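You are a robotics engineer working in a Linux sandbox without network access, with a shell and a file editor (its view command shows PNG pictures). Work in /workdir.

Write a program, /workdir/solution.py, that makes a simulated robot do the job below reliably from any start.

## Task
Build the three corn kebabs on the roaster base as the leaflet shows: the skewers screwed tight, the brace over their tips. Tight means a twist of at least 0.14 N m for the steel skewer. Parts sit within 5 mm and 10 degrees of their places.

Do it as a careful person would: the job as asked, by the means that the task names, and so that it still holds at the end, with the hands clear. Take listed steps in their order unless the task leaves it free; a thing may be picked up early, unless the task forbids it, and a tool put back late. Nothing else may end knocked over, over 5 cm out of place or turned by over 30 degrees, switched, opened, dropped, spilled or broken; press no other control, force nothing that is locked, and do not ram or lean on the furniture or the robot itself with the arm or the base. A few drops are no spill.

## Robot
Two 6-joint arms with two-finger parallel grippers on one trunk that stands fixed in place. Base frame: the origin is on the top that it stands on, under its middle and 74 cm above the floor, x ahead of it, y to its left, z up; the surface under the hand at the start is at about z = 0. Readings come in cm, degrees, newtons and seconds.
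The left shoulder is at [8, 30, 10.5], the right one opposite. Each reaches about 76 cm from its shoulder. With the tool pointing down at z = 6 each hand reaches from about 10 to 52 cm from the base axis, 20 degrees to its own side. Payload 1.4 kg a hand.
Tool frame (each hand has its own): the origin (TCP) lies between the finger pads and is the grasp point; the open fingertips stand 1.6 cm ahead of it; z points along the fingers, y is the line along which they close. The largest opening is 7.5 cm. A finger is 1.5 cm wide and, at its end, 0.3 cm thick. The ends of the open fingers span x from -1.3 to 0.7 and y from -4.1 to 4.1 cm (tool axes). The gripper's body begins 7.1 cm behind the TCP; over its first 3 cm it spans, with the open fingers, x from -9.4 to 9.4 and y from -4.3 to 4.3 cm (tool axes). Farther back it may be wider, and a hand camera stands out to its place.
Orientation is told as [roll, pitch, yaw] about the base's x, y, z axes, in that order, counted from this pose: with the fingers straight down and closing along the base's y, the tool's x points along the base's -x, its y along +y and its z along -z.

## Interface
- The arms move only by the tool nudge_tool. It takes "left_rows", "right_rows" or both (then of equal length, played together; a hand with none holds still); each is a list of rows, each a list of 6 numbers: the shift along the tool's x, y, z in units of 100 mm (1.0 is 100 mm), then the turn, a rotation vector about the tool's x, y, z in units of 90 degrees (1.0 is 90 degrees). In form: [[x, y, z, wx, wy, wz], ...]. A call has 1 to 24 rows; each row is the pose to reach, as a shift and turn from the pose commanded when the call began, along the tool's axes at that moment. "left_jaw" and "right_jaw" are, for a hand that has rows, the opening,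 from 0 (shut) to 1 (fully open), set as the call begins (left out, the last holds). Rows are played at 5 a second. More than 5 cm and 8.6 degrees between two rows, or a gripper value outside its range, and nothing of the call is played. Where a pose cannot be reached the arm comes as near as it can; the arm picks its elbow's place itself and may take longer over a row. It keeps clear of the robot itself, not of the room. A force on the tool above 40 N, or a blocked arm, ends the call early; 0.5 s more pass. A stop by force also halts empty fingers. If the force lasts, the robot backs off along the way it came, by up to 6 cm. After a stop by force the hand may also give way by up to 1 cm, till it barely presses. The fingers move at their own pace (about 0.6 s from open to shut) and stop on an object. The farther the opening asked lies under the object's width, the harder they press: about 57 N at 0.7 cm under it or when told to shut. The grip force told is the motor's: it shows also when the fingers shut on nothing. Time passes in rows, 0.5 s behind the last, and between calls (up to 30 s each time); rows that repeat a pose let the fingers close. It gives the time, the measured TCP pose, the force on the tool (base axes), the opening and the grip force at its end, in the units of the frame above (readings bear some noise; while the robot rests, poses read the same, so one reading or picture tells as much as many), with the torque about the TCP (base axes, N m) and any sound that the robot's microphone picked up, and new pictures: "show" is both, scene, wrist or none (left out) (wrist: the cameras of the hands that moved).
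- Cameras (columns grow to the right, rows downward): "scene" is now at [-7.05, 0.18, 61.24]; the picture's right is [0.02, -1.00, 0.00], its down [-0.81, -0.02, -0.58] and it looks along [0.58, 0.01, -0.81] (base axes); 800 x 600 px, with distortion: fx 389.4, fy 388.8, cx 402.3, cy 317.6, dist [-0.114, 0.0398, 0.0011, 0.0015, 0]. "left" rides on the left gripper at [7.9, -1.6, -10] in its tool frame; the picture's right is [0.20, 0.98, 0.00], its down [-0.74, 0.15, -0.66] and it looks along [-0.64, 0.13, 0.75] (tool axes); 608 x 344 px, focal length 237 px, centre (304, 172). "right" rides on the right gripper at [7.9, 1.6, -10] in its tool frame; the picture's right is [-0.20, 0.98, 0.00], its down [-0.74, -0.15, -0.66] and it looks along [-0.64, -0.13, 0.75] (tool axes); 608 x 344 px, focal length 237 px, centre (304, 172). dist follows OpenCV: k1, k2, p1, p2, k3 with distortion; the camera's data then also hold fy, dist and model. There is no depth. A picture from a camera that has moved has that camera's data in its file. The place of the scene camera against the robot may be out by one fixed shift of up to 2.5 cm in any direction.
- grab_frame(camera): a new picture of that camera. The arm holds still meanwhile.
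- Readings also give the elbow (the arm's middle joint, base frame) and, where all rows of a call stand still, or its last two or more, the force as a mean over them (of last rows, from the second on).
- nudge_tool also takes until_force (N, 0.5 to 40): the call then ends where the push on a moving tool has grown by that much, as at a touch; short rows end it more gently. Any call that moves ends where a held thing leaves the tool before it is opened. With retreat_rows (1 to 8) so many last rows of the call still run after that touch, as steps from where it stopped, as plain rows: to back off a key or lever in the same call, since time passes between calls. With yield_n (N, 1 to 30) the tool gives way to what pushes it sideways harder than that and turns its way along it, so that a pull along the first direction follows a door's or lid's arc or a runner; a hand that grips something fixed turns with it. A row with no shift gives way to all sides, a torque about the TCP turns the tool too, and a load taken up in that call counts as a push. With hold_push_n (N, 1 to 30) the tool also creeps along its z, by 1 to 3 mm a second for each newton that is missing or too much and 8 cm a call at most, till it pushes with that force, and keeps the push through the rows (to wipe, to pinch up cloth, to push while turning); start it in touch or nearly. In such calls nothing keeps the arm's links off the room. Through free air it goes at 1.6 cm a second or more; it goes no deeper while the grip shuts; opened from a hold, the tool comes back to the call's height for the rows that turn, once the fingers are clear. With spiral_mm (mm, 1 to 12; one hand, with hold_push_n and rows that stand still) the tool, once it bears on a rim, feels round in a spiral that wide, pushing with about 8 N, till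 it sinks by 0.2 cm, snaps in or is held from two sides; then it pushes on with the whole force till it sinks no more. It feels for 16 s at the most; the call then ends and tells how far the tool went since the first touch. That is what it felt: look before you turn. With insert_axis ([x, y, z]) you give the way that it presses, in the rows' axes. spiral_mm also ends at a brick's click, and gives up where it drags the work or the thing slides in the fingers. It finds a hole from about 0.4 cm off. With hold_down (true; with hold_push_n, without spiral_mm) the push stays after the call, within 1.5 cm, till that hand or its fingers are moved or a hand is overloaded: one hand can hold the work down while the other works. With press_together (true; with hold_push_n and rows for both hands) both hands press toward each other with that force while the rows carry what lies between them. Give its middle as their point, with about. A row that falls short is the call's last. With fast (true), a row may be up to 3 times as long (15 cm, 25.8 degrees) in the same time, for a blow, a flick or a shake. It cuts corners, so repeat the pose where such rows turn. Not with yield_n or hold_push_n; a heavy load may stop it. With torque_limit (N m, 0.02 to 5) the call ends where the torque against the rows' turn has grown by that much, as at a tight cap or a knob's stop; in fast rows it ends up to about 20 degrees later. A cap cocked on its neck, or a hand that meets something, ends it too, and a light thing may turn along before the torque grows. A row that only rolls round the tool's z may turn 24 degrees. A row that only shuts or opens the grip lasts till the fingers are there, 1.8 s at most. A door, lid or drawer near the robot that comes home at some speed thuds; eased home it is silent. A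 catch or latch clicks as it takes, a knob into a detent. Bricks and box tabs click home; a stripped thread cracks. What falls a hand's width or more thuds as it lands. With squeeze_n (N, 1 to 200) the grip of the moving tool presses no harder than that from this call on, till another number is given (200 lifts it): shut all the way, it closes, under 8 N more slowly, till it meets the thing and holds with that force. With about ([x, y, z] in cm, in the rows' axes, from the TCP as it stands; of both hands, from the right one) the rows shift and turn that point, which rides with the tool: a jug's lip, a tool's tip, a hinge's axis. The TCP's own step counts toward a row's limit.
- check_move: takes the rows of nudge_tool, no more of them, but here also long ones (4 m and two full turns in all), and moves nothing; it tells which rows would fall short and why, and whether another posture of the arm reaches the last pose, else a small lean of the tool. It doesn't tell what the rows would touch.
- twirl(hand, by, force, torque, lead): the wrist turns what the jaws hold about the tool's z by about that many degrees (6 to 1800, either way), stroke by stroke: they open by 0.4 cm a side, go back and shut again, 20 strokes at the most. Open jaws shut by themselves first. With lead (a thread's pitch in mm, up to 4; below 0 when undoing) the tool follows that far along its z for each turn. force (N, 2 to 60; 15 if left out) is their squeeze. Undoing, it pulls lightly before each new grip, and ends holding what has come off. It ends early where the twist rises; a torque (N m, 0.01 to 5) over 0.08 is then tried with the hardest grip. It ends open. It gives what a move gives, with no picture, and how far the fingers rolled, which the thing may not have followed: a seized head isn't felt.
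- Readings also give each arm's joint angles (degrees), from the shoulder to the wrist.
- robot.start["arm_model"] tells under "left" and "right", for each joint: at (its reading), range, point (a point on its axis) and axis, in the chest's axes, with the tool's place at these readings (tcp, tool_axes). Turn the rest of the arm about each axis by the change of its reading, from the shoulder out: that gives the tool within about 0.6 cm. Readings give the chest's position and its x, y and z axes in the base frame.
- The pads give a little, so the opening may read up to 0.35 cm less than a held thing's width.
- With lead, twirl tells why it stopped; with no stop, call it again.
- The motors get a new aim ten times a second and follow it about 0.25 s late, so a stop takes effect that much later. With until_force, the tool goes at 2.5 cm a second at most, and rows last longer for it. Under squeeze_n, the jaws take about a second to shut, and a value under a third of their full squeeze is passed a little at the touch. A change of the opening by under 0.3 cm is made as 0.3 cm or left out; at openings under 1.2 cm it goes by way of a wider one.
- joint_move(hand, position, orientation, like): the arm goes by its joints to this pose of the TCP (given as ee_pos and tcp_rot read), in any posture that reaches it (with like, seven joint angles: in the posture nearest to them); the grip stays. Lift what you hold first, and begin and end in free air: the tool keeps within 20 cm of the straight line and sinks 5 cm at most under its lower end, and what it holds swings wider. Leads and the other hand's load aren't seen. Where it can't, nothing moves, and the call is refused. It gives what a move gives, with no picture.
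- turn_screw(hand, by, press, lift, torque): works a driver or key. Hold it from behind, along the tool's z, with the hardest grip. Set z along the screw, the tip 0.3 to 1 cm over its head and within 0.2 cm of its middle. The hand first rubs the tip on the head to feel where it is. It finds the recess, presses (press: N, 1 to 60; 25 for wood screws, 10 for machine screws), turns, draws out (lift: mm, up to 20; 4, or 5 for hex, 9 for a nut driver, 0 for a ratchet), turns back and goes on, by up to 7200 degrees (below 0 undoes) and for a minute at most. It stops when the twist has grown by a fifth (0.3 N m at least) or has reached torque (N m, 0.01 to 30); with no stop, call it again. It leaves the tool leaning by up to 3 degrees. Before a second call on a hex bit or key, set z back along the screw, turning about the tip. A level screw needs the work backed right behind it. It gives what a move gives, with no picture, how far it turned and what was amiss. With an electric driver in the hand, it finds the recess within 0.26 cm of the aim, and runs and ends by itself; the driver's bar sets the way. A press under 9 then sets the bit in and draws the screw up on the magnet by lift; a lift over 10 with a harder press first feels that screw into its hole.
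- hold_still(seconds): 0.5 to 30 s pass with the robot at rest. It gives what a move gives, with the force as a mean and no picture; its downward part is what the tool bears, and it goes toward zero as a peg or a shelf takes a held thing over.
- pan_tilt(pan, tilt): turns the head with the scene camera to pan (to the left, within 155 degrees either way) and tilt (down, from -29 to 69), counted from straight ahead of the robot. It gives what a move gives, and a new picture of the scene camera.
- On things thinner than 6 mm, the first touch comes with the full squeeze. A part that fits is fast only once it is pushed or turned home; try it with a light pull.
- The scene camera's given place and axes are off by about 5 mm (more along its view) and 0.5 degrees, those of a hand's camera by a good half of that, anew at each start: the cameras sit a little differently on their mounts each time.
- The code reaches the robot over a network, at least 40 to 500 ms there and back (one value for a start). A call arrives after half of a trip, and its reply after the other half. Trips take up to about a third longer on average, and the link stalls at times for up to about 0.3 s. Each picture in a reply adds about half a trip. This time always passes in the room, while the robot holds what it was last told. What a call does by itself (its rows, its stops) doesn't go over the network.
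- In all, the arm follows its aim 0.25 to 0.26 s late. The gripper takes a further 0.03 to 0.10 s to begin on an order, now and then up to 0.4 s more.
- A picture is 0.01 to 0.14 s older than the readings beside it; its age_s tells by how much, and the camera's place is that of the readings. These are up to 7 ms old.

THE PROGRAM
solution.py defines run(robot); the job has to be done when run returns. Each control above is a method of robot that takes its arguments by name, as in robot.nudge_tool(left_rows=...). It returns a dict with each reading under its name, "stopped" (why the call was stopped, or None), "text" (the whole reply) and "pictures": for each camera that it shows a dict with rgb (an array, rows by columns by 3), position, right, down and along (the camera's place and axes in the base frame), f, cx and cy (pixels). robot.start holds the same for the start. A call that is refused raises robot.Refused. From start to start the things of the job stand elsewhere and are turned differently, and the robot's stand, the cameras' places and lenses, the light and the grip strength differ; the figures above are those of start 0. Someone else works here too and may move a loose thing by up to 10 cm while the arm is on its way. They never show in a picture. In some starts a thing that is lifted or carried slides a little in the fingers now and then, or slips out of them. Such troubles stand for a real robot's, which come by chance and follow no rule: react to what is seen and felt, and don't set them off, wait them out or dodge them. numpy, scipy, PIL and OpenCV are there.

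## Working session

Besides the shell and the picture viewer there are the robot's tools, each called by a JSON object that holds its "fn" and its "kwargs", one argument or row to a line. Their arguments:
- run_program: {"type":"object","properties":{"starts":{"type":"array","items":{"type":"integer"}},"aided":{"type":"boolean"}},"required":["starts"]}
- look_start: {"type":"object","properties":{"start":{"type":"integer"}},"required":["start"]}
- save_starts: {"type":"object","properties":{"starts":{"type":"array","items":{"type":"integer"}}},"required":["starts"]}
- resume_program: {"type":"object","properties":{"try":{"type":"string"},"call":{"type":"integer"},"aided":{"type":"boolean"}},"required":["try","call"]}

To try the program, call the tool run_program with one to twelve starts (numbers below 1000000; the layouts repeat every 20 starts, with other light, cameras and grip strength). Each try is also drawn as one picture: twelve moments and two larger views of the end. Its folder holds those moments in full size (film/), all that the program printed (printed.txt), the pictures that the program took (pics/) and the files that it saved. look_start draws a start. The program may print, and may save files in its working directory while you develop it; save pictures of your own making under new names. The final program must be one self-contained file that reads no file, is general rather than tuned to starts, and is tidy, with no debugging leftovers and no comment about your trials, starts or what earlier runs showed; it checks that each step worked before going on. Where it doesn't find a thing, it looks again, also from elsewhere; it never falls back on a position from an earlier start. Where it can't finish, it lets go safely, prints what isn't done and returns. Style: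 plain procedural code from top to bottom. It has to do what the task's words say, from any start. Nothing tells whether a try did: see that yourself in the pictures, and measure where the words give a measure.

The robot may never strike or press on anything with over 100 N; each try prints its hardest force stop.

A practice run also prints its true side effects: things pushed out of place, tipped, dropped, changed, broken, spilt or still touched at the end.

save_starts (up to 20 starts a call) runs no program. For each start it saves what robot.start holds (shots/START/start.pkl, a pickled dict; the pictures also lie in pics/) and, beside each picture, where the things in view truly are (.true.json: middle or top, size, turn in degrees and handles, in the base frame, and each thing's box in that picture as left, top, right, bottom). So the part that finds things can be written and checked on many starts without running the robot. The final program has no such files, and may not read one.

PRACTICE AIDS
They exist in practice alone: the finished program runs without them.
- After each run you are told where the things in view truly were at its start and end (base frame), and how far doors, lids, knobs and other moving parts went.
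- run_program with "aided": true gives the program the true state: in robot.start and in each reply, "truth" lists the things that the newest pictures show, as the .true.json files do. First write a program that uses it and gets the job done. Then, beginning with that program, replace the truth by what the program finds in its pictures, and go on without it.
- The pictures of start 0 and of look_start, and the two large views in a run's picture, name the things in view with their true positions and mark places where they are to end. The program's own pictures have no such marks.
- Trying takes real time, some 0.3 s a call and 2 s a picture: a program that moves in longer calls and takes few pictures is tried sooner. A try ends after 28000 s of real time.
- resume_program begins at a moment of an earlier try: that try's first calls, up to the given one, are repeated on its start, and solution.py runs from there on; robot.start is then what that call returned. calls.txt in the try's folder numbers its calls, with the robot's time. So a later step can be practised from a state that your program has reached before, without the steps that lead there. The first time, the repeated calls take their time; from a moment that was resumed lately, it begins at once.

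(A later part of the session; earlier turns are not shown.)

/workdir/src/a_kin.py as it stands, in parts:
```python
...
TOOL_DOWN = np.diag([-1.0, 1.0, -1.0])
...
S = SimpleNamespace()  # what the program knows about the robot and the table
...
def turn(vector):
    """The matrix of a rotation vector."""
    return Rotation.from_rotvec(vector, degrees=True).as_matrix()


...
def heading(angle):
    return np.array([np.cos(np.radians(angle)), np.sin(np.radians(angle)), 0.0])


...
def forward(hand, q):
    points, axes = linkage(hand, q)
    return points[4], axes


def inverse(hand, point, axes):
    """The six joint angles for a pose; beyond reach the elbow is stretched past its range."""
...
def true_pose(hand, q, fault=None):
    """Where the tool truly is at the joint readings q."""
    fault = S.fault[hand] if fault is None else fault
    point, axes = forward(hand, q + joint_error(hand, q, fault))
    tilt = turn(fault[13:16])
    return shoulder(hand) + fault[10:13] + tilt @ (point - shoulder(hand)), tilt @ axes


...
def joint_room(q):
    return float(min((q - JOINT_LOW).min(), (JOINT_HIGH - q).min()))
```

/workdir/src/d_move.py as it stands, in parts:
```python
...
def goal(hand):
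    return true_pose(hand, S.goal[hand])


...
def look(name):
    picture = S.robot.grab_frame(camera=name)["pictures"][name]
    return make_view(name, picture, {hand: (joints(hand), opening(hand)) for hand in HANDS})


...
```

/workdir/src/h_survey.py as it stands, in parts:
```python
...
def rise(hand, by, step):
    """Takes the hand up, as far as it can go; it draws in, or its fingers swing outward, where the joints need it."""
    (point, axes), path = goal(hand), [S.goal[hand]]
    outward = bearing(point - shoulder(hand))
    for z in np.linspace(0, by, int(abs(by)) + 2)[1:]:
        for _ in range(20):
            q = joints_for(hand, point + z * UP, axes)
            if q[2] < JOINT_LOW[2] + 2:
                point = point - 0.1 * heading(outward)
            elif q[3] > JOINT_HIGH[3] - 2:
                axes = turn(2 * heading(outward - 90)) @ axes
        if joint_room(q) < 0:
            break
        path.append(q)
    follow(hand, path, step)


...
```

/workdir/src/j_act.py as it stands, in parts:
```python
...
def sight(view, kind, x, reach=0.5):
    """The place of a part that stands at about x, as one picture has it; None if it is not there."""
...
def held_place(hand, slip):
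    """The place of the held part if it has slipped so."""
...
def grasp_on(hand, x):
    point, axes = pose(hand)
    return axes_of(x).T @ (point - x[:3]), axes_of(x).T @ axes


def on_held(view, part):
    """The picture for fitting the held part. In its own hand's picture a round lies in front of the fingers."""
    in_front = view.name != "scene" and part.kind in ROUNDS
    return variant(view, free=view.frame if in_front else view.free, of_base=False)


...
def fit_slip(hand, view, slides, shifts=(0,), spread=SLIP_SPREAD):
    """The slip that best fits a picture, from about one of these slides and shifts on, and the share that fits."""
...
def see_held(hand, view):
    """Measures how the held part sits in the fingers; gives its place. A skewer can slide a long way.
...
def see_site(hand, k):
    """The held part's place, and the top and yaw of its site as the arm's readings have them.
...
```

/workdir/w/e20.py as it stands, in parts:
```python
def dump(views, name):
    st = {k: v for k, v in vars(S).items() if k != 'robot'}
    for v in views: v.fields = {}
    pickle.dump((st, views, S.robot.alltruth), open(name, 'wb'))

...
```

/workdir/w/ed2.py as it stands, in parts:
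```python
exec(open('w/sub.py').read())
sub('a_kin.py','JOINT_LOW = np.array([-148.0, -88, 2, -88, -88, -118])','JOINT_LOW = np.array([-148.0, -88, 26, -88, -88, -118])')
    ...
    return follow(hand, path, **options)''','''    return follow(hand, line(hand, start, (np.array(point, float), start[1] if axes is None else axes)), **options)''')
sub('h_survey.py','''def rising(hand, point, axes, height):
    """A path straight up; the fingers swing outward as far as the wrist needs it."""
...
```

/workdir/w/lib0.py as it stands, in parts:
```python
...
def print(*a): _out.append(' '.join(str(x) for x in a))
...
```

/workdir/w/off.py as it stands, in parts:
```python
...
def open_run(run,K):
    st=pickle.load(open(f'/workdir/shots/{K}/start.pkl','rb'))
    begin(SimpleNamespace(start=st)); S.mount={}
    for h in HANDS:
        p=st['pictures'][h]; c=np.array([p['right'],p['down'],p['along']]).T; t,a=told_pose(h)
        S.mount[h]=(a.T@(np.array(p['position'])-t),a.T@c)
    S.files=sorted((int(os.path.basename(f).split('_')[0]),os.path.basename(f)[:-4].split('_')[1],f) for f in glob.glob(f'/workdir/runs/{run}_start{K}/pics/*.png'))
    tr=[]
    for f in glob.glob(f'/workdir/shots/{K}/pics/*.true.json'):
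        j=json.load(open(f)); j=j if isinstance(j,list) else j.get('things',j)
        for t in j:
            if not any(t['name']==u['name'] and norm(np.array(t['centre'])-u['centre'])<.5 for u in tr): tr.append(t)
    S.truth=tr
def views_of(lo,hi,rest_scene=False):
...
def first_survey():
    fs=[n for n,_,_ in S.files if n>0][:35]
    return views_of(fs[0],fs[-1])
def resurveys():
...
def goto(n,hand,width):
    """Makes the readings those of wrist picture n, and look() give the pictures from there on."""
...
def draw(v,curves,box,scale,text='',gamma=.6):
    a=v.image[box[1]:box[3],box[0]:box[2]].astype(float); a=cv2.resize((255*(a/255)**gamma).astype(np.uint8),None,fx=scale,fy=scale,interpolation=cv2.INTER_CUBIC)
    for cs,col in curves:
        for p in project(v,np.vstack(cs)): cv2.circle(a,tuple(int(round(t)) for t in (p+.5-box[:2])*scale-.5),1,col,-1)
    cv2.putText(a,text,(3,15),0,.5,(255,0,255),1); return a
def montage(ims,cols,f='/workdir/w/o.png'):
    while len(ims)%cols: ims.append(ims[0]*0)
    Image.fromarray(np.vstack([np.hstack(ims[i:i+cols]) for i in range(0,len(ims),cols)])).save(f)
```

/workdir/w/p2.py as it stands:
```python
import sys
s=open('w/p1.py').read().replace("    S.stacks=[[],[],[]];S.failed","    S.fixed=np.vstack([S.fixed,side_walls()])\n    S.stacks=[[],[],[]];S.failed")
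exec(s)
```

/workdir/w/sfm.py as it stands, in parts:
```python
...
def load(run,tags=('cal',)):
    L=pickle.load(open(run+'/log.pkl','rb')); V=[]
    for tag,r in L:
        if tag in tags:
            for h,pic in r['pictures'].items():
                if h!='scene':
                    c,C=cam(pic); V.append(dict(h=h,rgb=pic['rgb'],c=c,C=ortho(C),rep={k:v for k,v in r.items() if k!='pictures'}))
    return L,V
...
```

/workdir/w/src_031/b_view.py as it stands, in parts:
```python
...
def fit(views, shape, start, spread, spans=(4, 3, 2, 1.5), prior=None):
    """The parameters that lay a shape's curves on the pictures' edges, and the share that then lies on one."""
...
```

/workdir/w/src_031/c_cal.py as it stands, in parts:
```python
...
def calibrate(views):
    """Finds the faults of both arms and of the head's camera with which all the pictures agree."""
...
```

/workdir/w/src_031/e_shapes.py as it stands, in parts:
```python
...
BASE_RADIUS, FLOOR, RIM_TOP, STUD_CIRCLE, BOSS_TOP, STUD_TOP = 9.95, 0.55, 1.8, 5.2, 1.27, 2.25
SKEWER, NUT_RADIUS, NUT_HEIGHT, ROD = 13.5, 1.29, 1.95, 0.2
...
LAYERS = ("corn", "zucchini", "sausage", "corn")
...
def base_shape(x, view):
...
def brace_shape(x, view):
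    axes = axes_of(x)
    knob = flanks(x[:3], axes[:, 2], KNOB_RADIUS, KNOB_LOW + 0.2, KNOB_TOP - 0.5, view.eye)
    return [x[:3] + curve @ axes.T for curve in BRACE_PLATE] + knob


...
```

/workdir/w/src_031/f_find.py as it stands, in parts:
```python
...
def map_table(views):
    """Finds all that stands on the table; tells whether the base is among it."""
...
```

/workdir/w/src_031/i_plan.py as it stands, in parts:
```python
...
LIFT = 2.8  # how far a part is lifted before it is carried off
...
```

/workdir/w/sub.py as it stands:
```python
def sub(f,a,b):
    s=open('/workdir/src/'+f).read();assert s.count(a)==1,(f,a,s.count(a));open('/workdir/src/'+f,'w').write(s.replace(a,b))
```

```bash
cd /workdir && cat > w/ed3.py <<'E'
exec(open('w/sub.py').read())
sub('h_survey.py','''                axes = turn(2 * heading(outward - 90)) @ axes
''','''                axes = turn(2 * heading(outward - 90)) @ axes
            else:
                break
''')
E
python3 w/ed3.py; cat > w/t82.py <<'E'
exec(open('/workdir/w/off.py').read())
np.set_printoptions(precision=1,suppress=True,linewidth=150)
open_run('031',90)
q=[v for v in views_of(742,742)][0].arms['left'][0]
S.goal['left']=q
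def follow(hand,path,step):
    for t in path: print(t, round(joint_room(t),1), true_pose(hand,t)[0])
    S.goal[hand]=path[-1]; print()
for _ in range(4): rise('left',LIFT,1)
S.goal['right']=inverse('right',np.array([30.39,-29.67,12.55]),TOOL_DOWN); rise('right',7.5,1)
E
python3 w/t82.py; (timeout 560 python3 w/p2.py 0 1 2 4 5 6 7 8 9 10 > w/p2a.txt 2>&1 &  timeout 560 python3 w/p2.py 11 12 13 14 15 16 17 18 19 > w/p2b.txt 2>&1; wait); grep -E "start|NO|relay|Error|Trace" w/p2a.txt w/p2b.txt | cut -c1-150
```

```text
[-61.8  58.9  38.4  49.9  -3.5  -8.1] 12.4 [ 33.5 -22.    3.8]
[-61.8  59.6  35.   52.6  -3.5  -8.1] 9.0 [ 33.5 -22.    4.7]
[-61.8  60.6  30.8  55.7  -3.5  -8.1] 4.8 [ 33.5 -22.    5.6]
[-61.8  60.7  28.4  58.   -3.5  -8.1] 2.4 [ 33.4 -21.8   6.6]

[-61.8  60.7  28.4  58.   -3.5  -8.1] 2.4 [ 33.4 -21.8   6.6]
[-61.7  59.4  28.7  59.   -3.5  -8.1] 2.7 [ 33.2 -21.5   7.5]
[-61.7  58.3  28.7  60.1  -3.5  -8.1] 2.7 [ 33.  -21.1   8.4]
[-61.7  57.3  28.4  61.4  -3.6  -8.1] 2.4 [ 32.8 -20.8   9.4]

[-61.7  57.3  28.4  61.4  -3.6  -8.1] 2.4 [ 32.8 -20.8   9.4]
[-61.7  55.8  29.2  62.2  -3.6  -8.1] 3.2 [ 32.6 -20.3  10.3]
[-61.7  55.1  28.2  63.9  -3.6  -8.1] 2.2 [ 32.4 -20.   11.2]
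[-61.7  53.9  28.3  65.   -3.6  -8.1] 2.3 [ 32.2 -19.5  12.2]

[-61.7  53.9  28.3  65.   -3.6  -8.1] 2.3 [ 32.2 -19.5  12.2]
[-61.7  52.1  29.5  65.7  -3.6  -8.1] 3.5 [ 31.9 -19.   13.1]
[-61.7  51.2  28.8  67.2  -3.6  -8.1] 2.8 [ 31.7 -18.5  14. ]
[-61.7  49.8  29.2  68.2  -3.6  -8.1] 3.2 [ 31.4 -18.   15. ]

[  0.7   3.4 101.   75.6   0.   -0.7] 12.4 [ 30.4 -29.7  12.4]
[ 0.7  3.4 98.8 77.8 -0.  -0.7] 10.2 [ 30.4 -29.7  13.4]
[ 0.7  3.5 96.6 79.9 -0.  -0.7] 8.1 [ 30.4 -29.7  14.3]
[ 0.7  3.6 94.3 82.  -0.  -0.7] 6.0 [ 30.4 -29.7  15.2]
[ 0.7  3.9 91.9 84.2 -0.  -0.7] 3.8 [ 30.4 -29.7  16.2]
[ 0.7  2.4 91.  84.6  0.  -0.7] 3.4 [ 30.4 -29.7  17.1]
[ 0.7  1.  90.  84.9  0.  -0.7] 3.1 [ 30.4 -29.7  18. ]
[ 0.6 -0.3 88.9 85.3  0.  -0.6] 2.7 [ 30.4 -29.7  19. ]
[ 0.6 -1.5 87.8 85.6  0.  -0.6] 2.4 [ 30.4 -29.7  19.9]

w/p2a.txt:start 0 [32.25 -0.33  0.06  0.    0.   -0.89]
w/p2a.txt:    corn relay left [15.34 30.5   0.08  0.    0.    0.  ] -> [  16.      0.      0.      0.      0.   -111.57]
w/p2a.txt:start 1 [36.04  7.35  0.1   0.    0.   -0.67]
w/p2a.txt:start 2 [39.25  4.53  0.04  0.    0.   -2.28]
w/p2a.txt:start 4 [39.71  8.42 -0.    0.    0.   -3.89]
w/p2a.txt:start 5 [39.99 -0.56  0.01  0.    0.   -7.6 ]
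w/p2a.txt:start 6 [32.69 18.53  0.06  0.    0.    0.06]
w/p2a.txt:start 7 [37.45 -6.1   0.01  0.    0.    0.01]
w/p2a.txt:    sausage relay right [32.56  4.41  1.59 -3.4  89.88  0.  ] -> [ 22.    -6.     1.53  49.92  74.88 -33.69]
w/p2a.txt:start 8 [37.13  0.57 -0.06  0.    0.    0.11]
w/p2a.txt:start 9 [36.62  5.69  0.04  0.    0.    0.66]
w/p2a.txt:start 10 [39.53 13.55 -0.01  0.    0.   -0.65]
w/p2b.txt:start 11 [39.46 12.56  0.02  0.    0.   -3.41]
w/p2b.txt:start 12 [37.66 -6.72 -0.03  0.    0.   -0.82]
w/p2b.txt:start 13 [38.24  7.86  0.02  0.    0.   -2.85]
w/p2b.txt:start 14 [37.78 14.97  0.05  0.    0.   -8.57]
w/p2b.txt:start 15 [41.27 -4.86 -0.1   0.    0.    2.17]
w/p2b.txt:start 16 [39.36  9.97  0.08  0.    0.   -1.06]
w/p2b.txt:start 17 [32.24  3.94  0.06  0.    0.    0.78]
w/p2b.txt:start 18 [32.94  8.16  0.01  0.    0.    6.58]
w/p2b.txt:    corn relay left [13.94 37.07 -0.1   0.    0.    0.  ] -> [  16.      8.      0.      0.      0.   -155.56]
w/p2b.txt:start 19 [32.5   9.04  0.04  0.    0.   -0.21]
```

```bash
cd /workdir && cat > w/t83.py <<'E'
exec(open('/workdir/w/off.py').read())
run=sys.argv[1]; ims=[]
for K in map(int,sys.argv[2:]):
    if os.path.exists(f'/workdir/shots/{K}'):
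        open_run(run,K); print(K,len(S.files),resurveys())
    f=sorted(glob.glob(f'/workdir/runs/{run}_start{K}/film/*'))
    a=np.array(Image.open(f'/workdir/runs/{run}_start{K}/film.png').convert('RGB'))
    f=[x for x in f if 'scene' in x] or f
    b=np.array(Image.open(f[-1]).convert('RGB')); 
    c=cv2.resize(b[130:370,240:560],(400,300),interpolation=cv2.INTER_CUBIC); cv2.putText(c,str(K),(3,18),0,.7,(255,0,255),2); ims.append(c)
montage(ims,4)
E
ls runs/031_start75/film; python3 w/t83.py 031 75 76 78 81 82 86 89 92 94 104 107
```

```text
00_0s.png
01_86s.png
02_261s.png
03_555s.png
04_817s.png
05_940s.png
06_1077s.png
07_1150s.png
08_1223s.png
09_1272s.png
10_1338s.png
11_1384s.png
75 227 []
76 247 []
78 233 []
81 228 []
82 233 []
86 231 []
89 262 []
92 262 []
94 226 []
104 219 []
107 267 []
```

View /workdir/w/o.png

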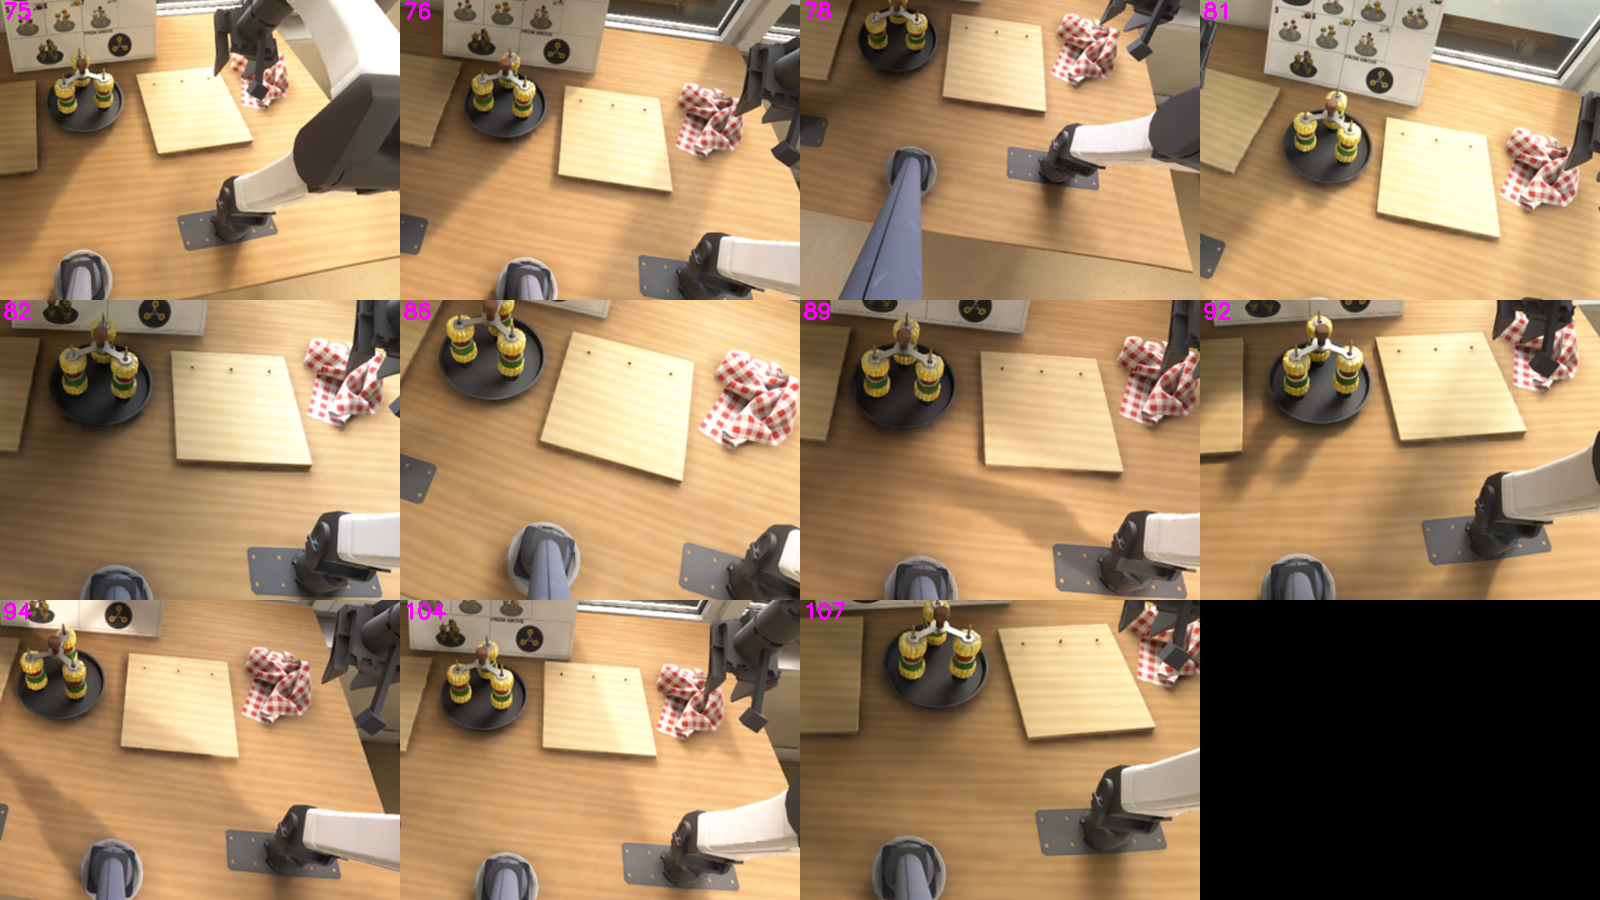

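```bash
cd /workdir && cat > w/t84.py <<'E'
import glob,os,sys,re
run=sys.argv[1]
for K in sys.argv[2:]:
    fs=sorted((int(os.path.basename(f).split('_')[0]),os.path.basename(f).split('_')[1][0]) for f in glob.glob(f'/workdir/runs/{run}_start{K}/pics/*.png'))
    s=''.join(c for n,c in fs[38:]).replace('ls','A').replace('rs','B')
    s=re.sub(r'(l{3,}|r{3,}|A{3,}|B{3,})',lambda m:f'{m.group(0)[0]}{len(m.group(0))}',s)
    print(K,s)
E
python3 w/t84.py 031 75 76 78 81 82 86 89 92 94 104 107
```

```text
75 r8B3r12B3r13BBr5B4rrl3AAl5A3llr3BBr5B4r5BBr5BBr5B3r5BBr5B4r3l3AAl5AAl5A4ll
76 r9B4r12B12r11B4rrl3A3l5A3l5A3l5A3llr3B4r5BBrrl3AAl5AAllr3B3rrl3AAl5A4l5AAl5AAll
78 r8B4r12B3r12BBrrl3AAl5AAl5AAllr3B3r5B3r5B3r5BBr5BBr5B3rrl3A4l10A3l10AAl5A3ll
81 r8BBr12B3r12B3rrl3A4l5AAl5A3llr3B4r5BBr5BBr5BBr6B3r5B3rrl3A3l5A4l5A3l5AAll
82 r8BBr13B3r11B8rrl3A4l5AAl5A3llr3BBr5BBr5BBr5BBr5B4r5BBrrl3A4l5AAl5AAl5A4ll
86 l10AAllr11BBr12B10rrl3AAl5AAl5A3l5AAl5AAllr3BBrrl3AAl5AAllr3BBrrl3AAl5A4l10AAl5AAll
89 r8B4r12B19r12B3rrl3A3l5A3l5A4llr3BBr5BBr5B3r5B3r5BBr5B3rrl3AAl5AAl10A3l5AAll
92 r9B16r12B3r12B4r5B4rrl3A4l5A3llr3BBr6BBr5BBr5BBr5BBr5BBrrl3A3l6A3l5AAl5A7ll
94 r9B3r12B3r12BBrrl3A3l5A4l5AAllr3B3rrl3A3llr3BBrrl3AAl5AAllr3BBrrl3AAl5A4l11AAl5AAll
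104 r8BBr14BBr12BBrrl3A3l5AAl5A3l5AAl5AAllr3B3rrl3AAllr3B3r5BBrrl3A4l5AAl5AAl5A4ll
107 r9BBr13B3r13BBrrl3AAl5AAl5AAllr3BBr5B4r5B3r5B3r5BBr7l3AAl5AAl5AAl5A4l5A24ll
```

```bash
cd /workdir && python3 w/t84.py 023 55 56 57 58 59 60 61 62 64 65 66 67 | cut -c1-170; python3 w/t84.py 027 68 70 71 72 73 74 79 80 84 85 87 | cut -c1-170; grep -v check_move runs/031_start107/calls.txt | tail -130 | awk '{printf "%s:%s ", $1, substr($4,1,1)}'
```

```text
55 r3BBr5BBr5B4r5B3rrl3AAl5AAllr3B4r5B3r5BBr5B3r5BBr5B3r5B4rrl3AAl5A4l5A3ll
56 r3BBr5B3r5B3rrl3A4l5AAl5AAl5AAllr3B3r5B3rrl3AAl5AAllr3BBrrl3A3l5A3l6A3l5AAll
57 r3B3r5B3r5BBrrl3AAl5A3l5A6l3r3BBr5BBr5B3r5B3r5B4r6BBr5B4r3l3A3l5AAl6A3ll
58 r3B3r5BBr5B3rrl3A3l5AAl5AAllr3BBr5B3r5B3r5BBr5BBr5BBrrl3AAl10A3l10AAl5AAll
59 r3B3r5B3r5B4rrl3AAl5A3l5A4llr3BBr5B3r5BBr5B4r6B4r5B3r3l3AAl10A3lAl14r13Bl14r13Bl14r13Bl14r14l3A4l5AAll
60 r3B7r5B10r5B4rrl3AAl5AAl5A4llr3B4r6BBr5BBr5B4r5B3r10BBrrl3AAl10A3lAl14r14l3A3l5A3ll
61 r3B16r5B3r5B4rrl3A4l5AAl5AAllr3B4r6B4r5B3r5B3r6BBr6BBrrl3A3l6AAl6AAl5A3ll
62 r3B4r5B4r5B3rrl3AAl5AAl5A4llr3BBr5BBr5BBr5B3r5BBr5BBrrl3A4l5A3l5AAl5AAll
64 r3BBr5BBr5B6rrl3AAl5A4l5A3l5AAl5AAllr3B3rrl3AAllr3B3r5BBrrl3A4l5AAl5A3l5AAll
65 r3BBr5BBr5B4rrl3A4l5A4l5A4llr3BBr5B3r5BBr5B3r5B3r5BBrrAl14r14l3A4lA6l5A4l5AAl5AAll
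66 l3A3llr3B3r5BBrrl3AAl5A3l5AAl5AAl5AAllr3BBrrl3AAl5AAllr3B3rrl3A4l5A4l10AAl5AAll
67 r3BBr5B4r5B4rrl3A4l5A4l5A4llr3BBr5B3r5BBr5B3r5BBr7l3A4l5A4l5A3l5AAl5A3ll
68 r3B3r5BBr5B3rrl3A3l5AAl5AAllr3BBr6BBr5BBr5B3r6BBr5BBrrl3AAl5AAl5AAl5AAll
70 r3BBr5B4r5B3rrl3AAl5AAl5AAl5AAl6Al14r14l3AAllr3BBrrl3AAl6AAllr3BBrrAl14r14l3A3l5AAl10AAl5A4ll
71 r3B6r5BBr5BBrrl3A4l5A4l5AAl5AAllr5Bl14r14l3AAllr3BBrrl3AAl5AAllr3BBrrl3A4l5AAl5AAl5A4ll
72 r3B9r5BBr5BBr5B4rrl3A3l5A3llr3BBr5BBr5BBr5BBr5BBr5BBrrl3A3l5A4l5AAl5A4ll
73 r3BBr5B3r5B4rrl3A4l5AAl5A3l5A3llr3BBr5BBrrl3AAllr3B3r5BBrrl3A4l5AAl5AAl5AAll
74 r3BBr5B4r5BBrrl3AAl5A3l5AAllr3BBrrl3A6llr3BBrrl3AAl5A4llr3BBrrl3A4l5AAl10AAl5AAll
79 r3B4r5B21r5BBrrl3AAl5A3l5AAllr3BBr5B4r5B3r5B4r5BBr5B4r5BBr3l3AAl5AAl5A3ll
80 r3B6r5B3r5BBrrl3AAl5AAl5AAllr3B4r5BBr5B3r5BBr5BBr10BBrrl3A4l5A4l10AAl5A3ll
84 r3B3r5B4r5BBrrl3A3l5AAl5AAl5A3l5AAllr3BBrrl3AAllr3B3r5BBrrl3A3l5AAl5A4llAl14r14l3A3ll
85 r3BBr5BBr5BBrrl3AAl5A3l5A4llr3BBr5BBr5BBr5BBr5B3r5BBrrl3A3l5AAl5AAl5A4ll
87 r3B3r5B3r5BBrrl3A4l5AAl5AAllr3BBr5BBr5BBr5BBr5B8r7l3A4llAl14r14l3A3l5AAl6A4l5A5ll
871:n 872:g 873:g 874:n 875:n 876:g 877:g 878:n 879:n 880:n 881:n 882:g 883:g 884:n 885:n 886:g 887:g 888:n 889:n 890:n 891:n 892:g 893:g 894:n 895:n 896:n 897:n 898:g 899:g 900:n 901:n 902:g 903:g 904:n 905:n 906:n 907:n 908:g 909:g 910:n 911:n 912:n 913:n 914:n 915:g 916:g 917:n 918:n 919:n 920:n 921:n 922:n 923:n 924:g 925:g 926:n 927:n 928:n 929:n 930:n 931:g 932:g 933:n 934:n 935:n 936:n 937:g 938:g 939:n 940:n 941:n 942:n 943:n 944:n 945:n 946:g 947:g 948:n 949:n 950:n 951:g 952:g 953:n 954:n 955:n 956:n 957:n 958:g 959:g 960:n 961:n 962:n 963:n 964:n 965:n 966:g 967:g 968:n 969:n 970:g 971:g 972:n 973:n 974:g 975:g 976:n 977:n 978:n 979:n 980:n 981:n 982:n 983:g 984:g 985:n 986:n 987:n 988:n 989:g 990:g 991:n 992:g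 993:n 994:n 995:g 996:n 997:n 998:n 999:n 1000:j 
```

```bash
cd /workdir && cat > w/t85.py <<'E'
exec(open('/workdir/w/off.py').read())
np.set_printoptions(precision=2,suppress=True,linewidth=150)
open_run('031',107)
fs=S.files[-56:]
ims=[]
for n,name,f in fs:
    if name=='left':
        v=views_of(n,n)[0]; q=v.arms['left'][0]; p,a=forward('left',q); print(n,p,q)
        if len(ims)<1 or True: ims.append((n,v))
sel=[ims[i] for i in (2,3,4,6,7,10,14,18,22,26,27,28)]
montage([draw(v,[],(100,20,520,344),1,str(n),.8) for n,v in sel],4)
E
python3 w/t85.py
```

```text
863 [ 33.89 -10.99  17.24] [-56.56  22.33  73.98  42.47   3.77   5.4 ]
866 [ 33.79 -11.12  13.38] [-56.73  21.51  84.2   32.51   3.8    5.53]
870 [45.09 29.26 10.44] [ -1.22   5.79 106.67  34.29   1.47   4.33]
876 [45.48 29.43  6.1 ] [ -1.16   8.43 114.05  23.71   1.92   4.36]
878 [45.   29.53  8.45] [ -1.01   6.95 109.72  30.82   1.86   4.28]
881 [36.62 -6.73 23.09] [-50.88  35.32  35.74  76.32   5.    11.39]
886 [36.76 -6.93 20.92] [-50.62  29.71  50.97  65.55   3.95  10.47]
893 [36.48 -6.69 21.  ] [-50.6   28.53  52.64  64.98   3.69  10.55]
902 [36.25 -6.65 20.76] [-51.18  28.05  53.85  64.64   5.56  13.52]
912 [35.92 -6.42 21.49] [-51.13  29.61  49.14  68.94   4.85  12.68]
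916 [36.07 -6.23 20.93] [-51.16  27.27  54.53  65.04   6.23  14.63]
922 [36.21 -6.37 20.9 ] [-50.76  27.76  53.88  65.01   4.36  11.41]
926 [36.28 -6.45 20.57] [-51.14  28.61  53.13  65.66   6.01  13.64]
932 [36.13 -6.23 21.37] [-50.37  28.84  50.8   67.55   2.53   8.29]
938 [36.36 -6.74 20.9 ] [-50.51  27.62  54.48  63.52   2.35   7.98]
942 [36.18 -6.91 20.63] [-50.87  28.25  53.9   64.11   2.65   8.51]
948 [35.91 -6.79 20.75] [-51.31  27.26  55.21  63.61   3.85  10.04]
955 [35.86 -6.57 21.33] [-51.14  28.52  51.55  66.8    3.64   9.81]
964 [35.98 -6.48 20.81] [-51.09  26.24  56.75  62.81   4.64  12.27]
971 [35.77 -6.42 21.27] [-51.17  27.73  52.95  66.19   4.54  12.68]
977 [36.28 -6.41 21.  ] [-50.78  27.78  53.71  64.94   4.57  11.76]
986 [36.58 -6.59 20.54] [-50.78  29.05  52.65  65.36   5.41  13.36]
991 [36.39 -6.62 20.82] [-50.88  27.91  54.05  64.23   4.85  12.19]
998 [36.39 -6.35 21.27] [-50.79  29.59  49.88  67.88   5.16  12.16]
1006 [36.82 -7.1  20.62] [-50.58  28.01  54.88  62.06   3.48   9.9 ]
1010 [36.98 -7.04 20.93] [-50.22  28.11  54.12  62.38   2.76   8.98]
1014 [36.89 -6.87 21.23] [-50.2   29.51  50.74  65.44   2.77   8.8 ]
1023 [37.26 -6.86 20.68] [-49.88  28.55  53.86  62.63   3.     9.42]
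1029 [37.16 -7.03 20.81] [-50.04  28.62  53.53  62.69   2.8    9.38]
1032 [36.94 -6.93 18.65] [-50.14  27.71  59.49  59.12   2.78   9.45]
1035 [36.96 -6.99 16.98] [-50.16  25.46  67.16  52.62   2.77   9.56]
```

View /workdir/w/o.png

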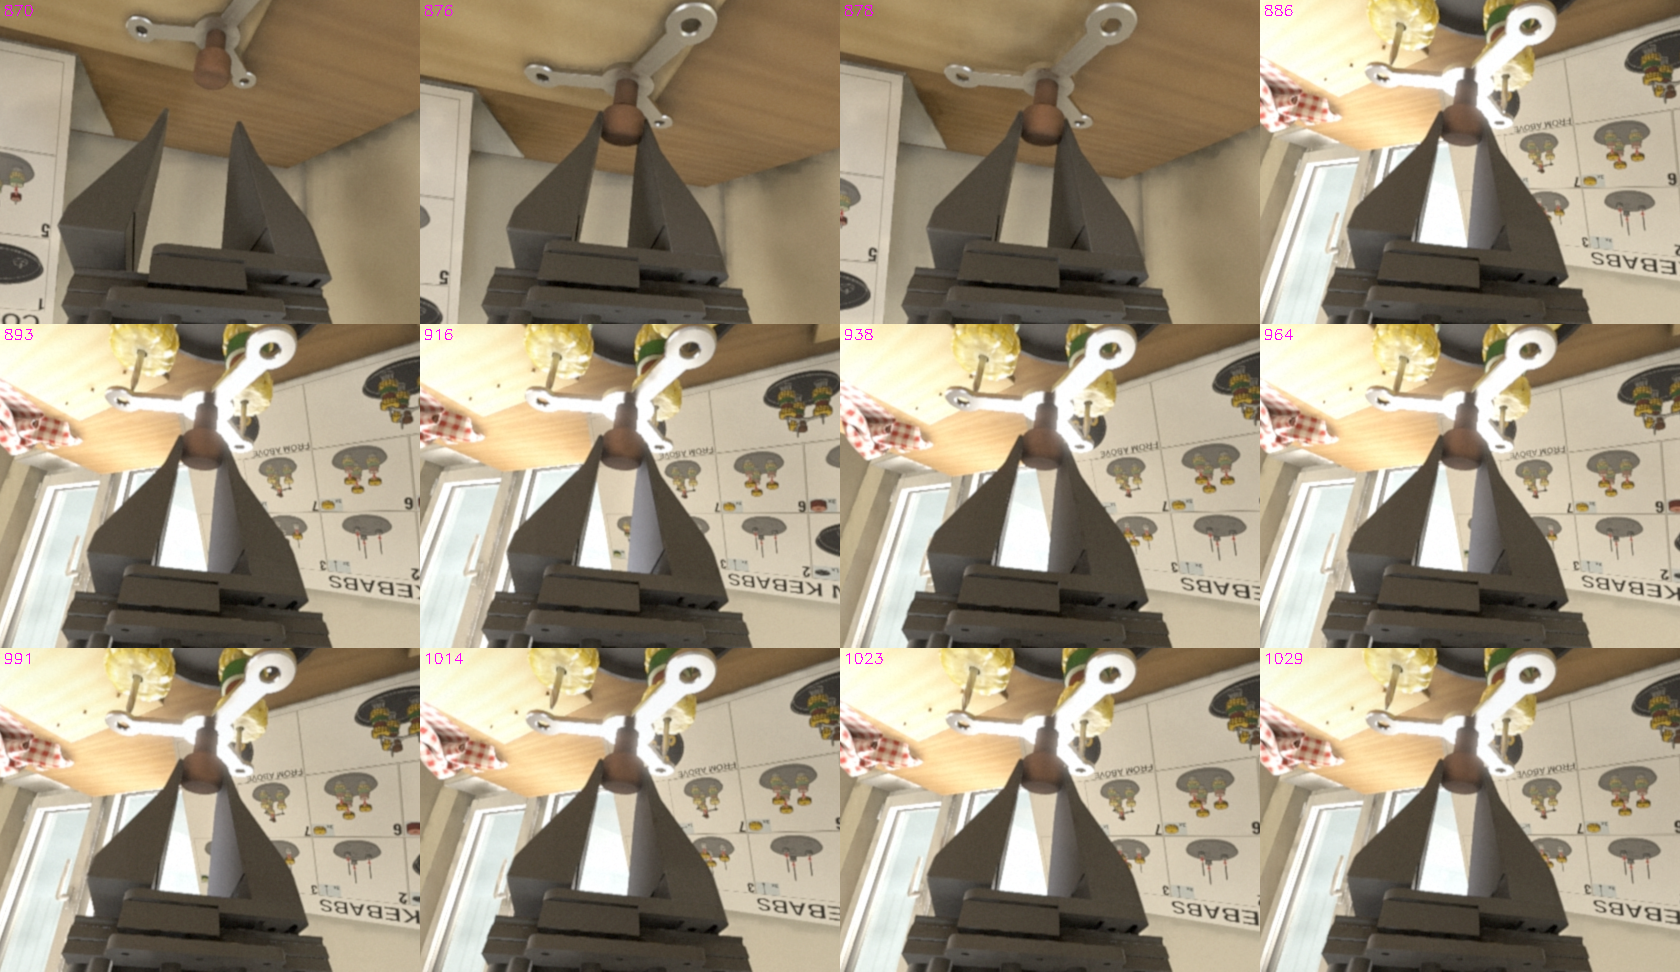

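```bash
cd /workdir && cat > w/t86.py <<'E'
exec(open('/workdir/w/off.py').read())
np.set_printoptions(precision=2,suppress=True,linewidth=170)
K=107
open_run('031',K)
f='/workdir/w/cal/K%d.pkl'%K
if not os.path.exists(f):
    vs=first_survey(); print(calibrate(vs), map_table(vs))
    pickle.dump({k:getattr(S,k) for k in 'fault base boards fixed clutter loose'.split()},open(f,'wb'))
S.__dict__.update(pickle.load(open(f,'rb')))
print(S.base)
S.stacks=[['skewer',*LAYERS] for _ in range(3)]
part=[p for p in S.loose if p.kind=='brace'][0]; S.loose=[]
goto(870,'left',4.0); x=sight(look('left'),'brace',part.x); print(part.x,x)
goto(876,'left',2.3); S.held['left']=part; part.girth=2.4; part.slip=np.zeros(6); part.gripped=grasp_on('left',x)
ims=[]
for n in (876,878):
    goto(n,'left',2.3); v=look('left'); x=see_held('left',v); print(n,part.slip,fit_slip('left',on_held(v,part),[0])[1])
for n in [n for n,name,_ in S.files if name=='left' and 881<=n<=1029]:
    goto(n,'left',2.3); v=look('left'); before=part.slip.copy()
    x,top,yaw=see_site('left',0)
    print(n,'slip',part.slip,'share %.2f'%fit([on_held(v,part)],lambda s,view:brace_shape(held_place('left',s),view),part.slip,np.eye(6)[0]*1e-3,(1.5,))[1],'x',x,'top',top,'yaw %.1f'%yaw)
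    if n in (886,916,964,1023): ims.append(draw(v,[(brace_shape(x,v),(255,0,0)),(base_shape(np.r_[top[:2],top[2]-BOSS_TOP-SKEWER,0,0,yaw],v),(0,0,255))],(180,0,440,190),3,str(n),1))
montage(ims,2)
E
python3 w/t86.py
```

```text
True True
[37.48 -6.1   0.03  0.    0.    0.12]
[45.67 29.43  1.13  0.31  0.08 42.74] [45.72 29.57  1.13 -0.08  0.07 42.89]
876 [-0.   -0.06 -0.03 -0.26 -0.45 -0.37] 0.9163536538883131
878 [-0.02 -0.07 -0.01 -0.3  -0.47 -0.43] 0.9232580440560567
881 slip [ 0.01 -0.07  0.    0.03 -0.55 -0.09] share 0.80 x [37.34 -5.87 17.64  0.23 -0.77  0.71] top [37.61 -6.05 14.91] yaw -0.3
886 slip [ 0.05 -0.1  -0.02  0.23 -0.35  0.09] share 0.81 x [37.52 -6.14 15.42 -0.04  0.06 -0.19] top [37.4  -6.06 14.99] yaw -2.2
893 slip [ 0.05 -0.1  -0.01  0.17 -0.3   0.1 ] share 0.77 x [37.23 -5.92 15.51  0.19  0.31 -0.2 ] top [37.03 -5.96 14.91] yaw 2.6
902 slip [ 0.01 -0.09  0.    0.09 -0.63  0.04] share 0.82 x [37.   -5.82 15.3  -0.13  0.41  2.65] top [36.88 -5.85 14.97] yaw 3.4
912 slip [ 0.03 -0.1   0.01  0.12 -0.54  0.25] share 0.80 x [36.61 -5.57 16.06  0.86 -0.51  1.86] top [36.79 -5.78 15.03] yaw 3.8
916 slip [ 0.01 -0.1   0.01  0.04 -0.72  0.12] share 0.82 x [36.82 -5.4  15.49 -0.14  0.35  4.02] top [37.   -6.06 14.87] yaw 3.0
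922 slip [ 0.04 -0.09 -0.    0.09 -0.57  0.25] share 0.82 x [36.96 -5.56 15.43  0.16  0.12  0.86] top [37.04 -5.92 14.9 ] yaw 3.4
926 slip [ 0.01 -0.11  0.02  0.17 -0.45  0.28] share 0.80 x [37.   -5.56 15.14  0.22 -0.62  3.26] top [37.19 -6.03 14.84] yaw -4.0
932 slip [ 0.06 -0.1  -0.01  0.36 -0.1   0.35] share 0.83 x [36.81 -5.4  15.91  0.9  -0.96 -2.23] top [37.41 -6.07 14.93] yaw -3.6
938 slip [ 0.07 -0.09 -0.03  0.32 -0.32  0.33] share 0.80 x [37.14 -5.99 15.38 -0.2   0.41 -2.78] top [37.38 -6.16 14.97] yaw -2.9
942 slip [ 0.06 -0.08 -0.02  0.22 -0.34  0.32] share 0.79 x [36.94 -6.11 15.12  0.24  0.01 -2.53] top [37.29 -6.1  14.98] yaw -4.7
948 slip [ 0.05 -0.08 -0.03  0.19 -0.64  0.3 ] share 0.80 x [36.72 -5.99 15.24 -0.39  0.29 -1.08] top [37.27 -6.09 14.97] yaw -4.8
955 slip [ 0.05 -0.09 -0.01  0.59  0.    0.49] share 0.82 x [36.59 -5.71 15.86  0.38 -1.   -1.01] top [37.31 -6.09 14.94] yaw -3.2
964 slip [ 0.03 -0.07 -0.01  0.35 -0.26  0.37] share 0.81 x [36.77 -5.68 15.32 -0.22  0.57  1.52] top [37.11 -6.04 14.96] yaw -4.5
971 slip [ 0.03 -0.09  0.    0.21 -0.45  0.41] share 0.81 x [36.49 -5.6  15.8   0.58  0.17  1.82] top [37.25 -6.04 14.87] yaw -4.1
977 slip [ 0.04 -0.08 -0.01  0.19 -0.51  0.41] share 0.82 x [37.04 -5.6  15.52 -0.04  0.2   1.4 ] top [37.48 -6.03 14.93] yaw -3.6
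986 slip [ 0.02 -0.1   0.02  0.27 -0.18  0.46] share 0.82 x [37.29 -5.72 15.09  0.5  -0.39  3.26] top [37.31 -6.04 14.91] yaw -4.1
991 slip [ 0.04 -0.08 -0.    0.21 -0.44  0.46] share 0.77 x [37.18 -5.81 15.34 -0.2   0.33  1.86] top [37.27 -6.13 14.94] yaw -4.1
998 slip [ 0.04 -0.1   0.01  0.52  0.87  0.74] share 0.80 x [37.08 -5.42 15.84  1.15 -1.78  2.37] top [37.34 -6.11 14.92] yaw -3.6
1006 slip [ 0.06 -0.1  -0.    0.59  0.81  0.76] share 0.80 x [37.6  -6.33 15.1  -0.06  0.06 -0.23] top [37.13 -6.06 15.02] yaw -4.3
1010 slip [ 0.06 -0.11  0.01  0.66  0.98  0.81] share 0.81 x [37.74 -6.3  15.41 -0.03  0.2  -0.97] top [37.39 -6.   14.94] yaw -3.0
1014 slip [ 0.06 -0.11 -0.    0.73  0.69  0.8 ] share 0.81 x [37.62 -6.09 15.73  0.32 -0.55 -1.08] top [37.41 -6.03 14.95] yaw -3.2
1023 slip [ 0.06 -0.11  0.    0.74  0.71  0.86] share 0.84 x [38.02 -6.11 15.18 -0.01  0.04 -0.07] top [37.39 -6.09 14.97] yaw -3.5
1029 slip [ 0.06 -0.11  0.    0.73  0.7   0.83] share 0.83 x [37.92 -6.3  15.3  -0.03  0.3  -0.4 ] top [37.29 -6.12 14.96] yaw -3.1
```

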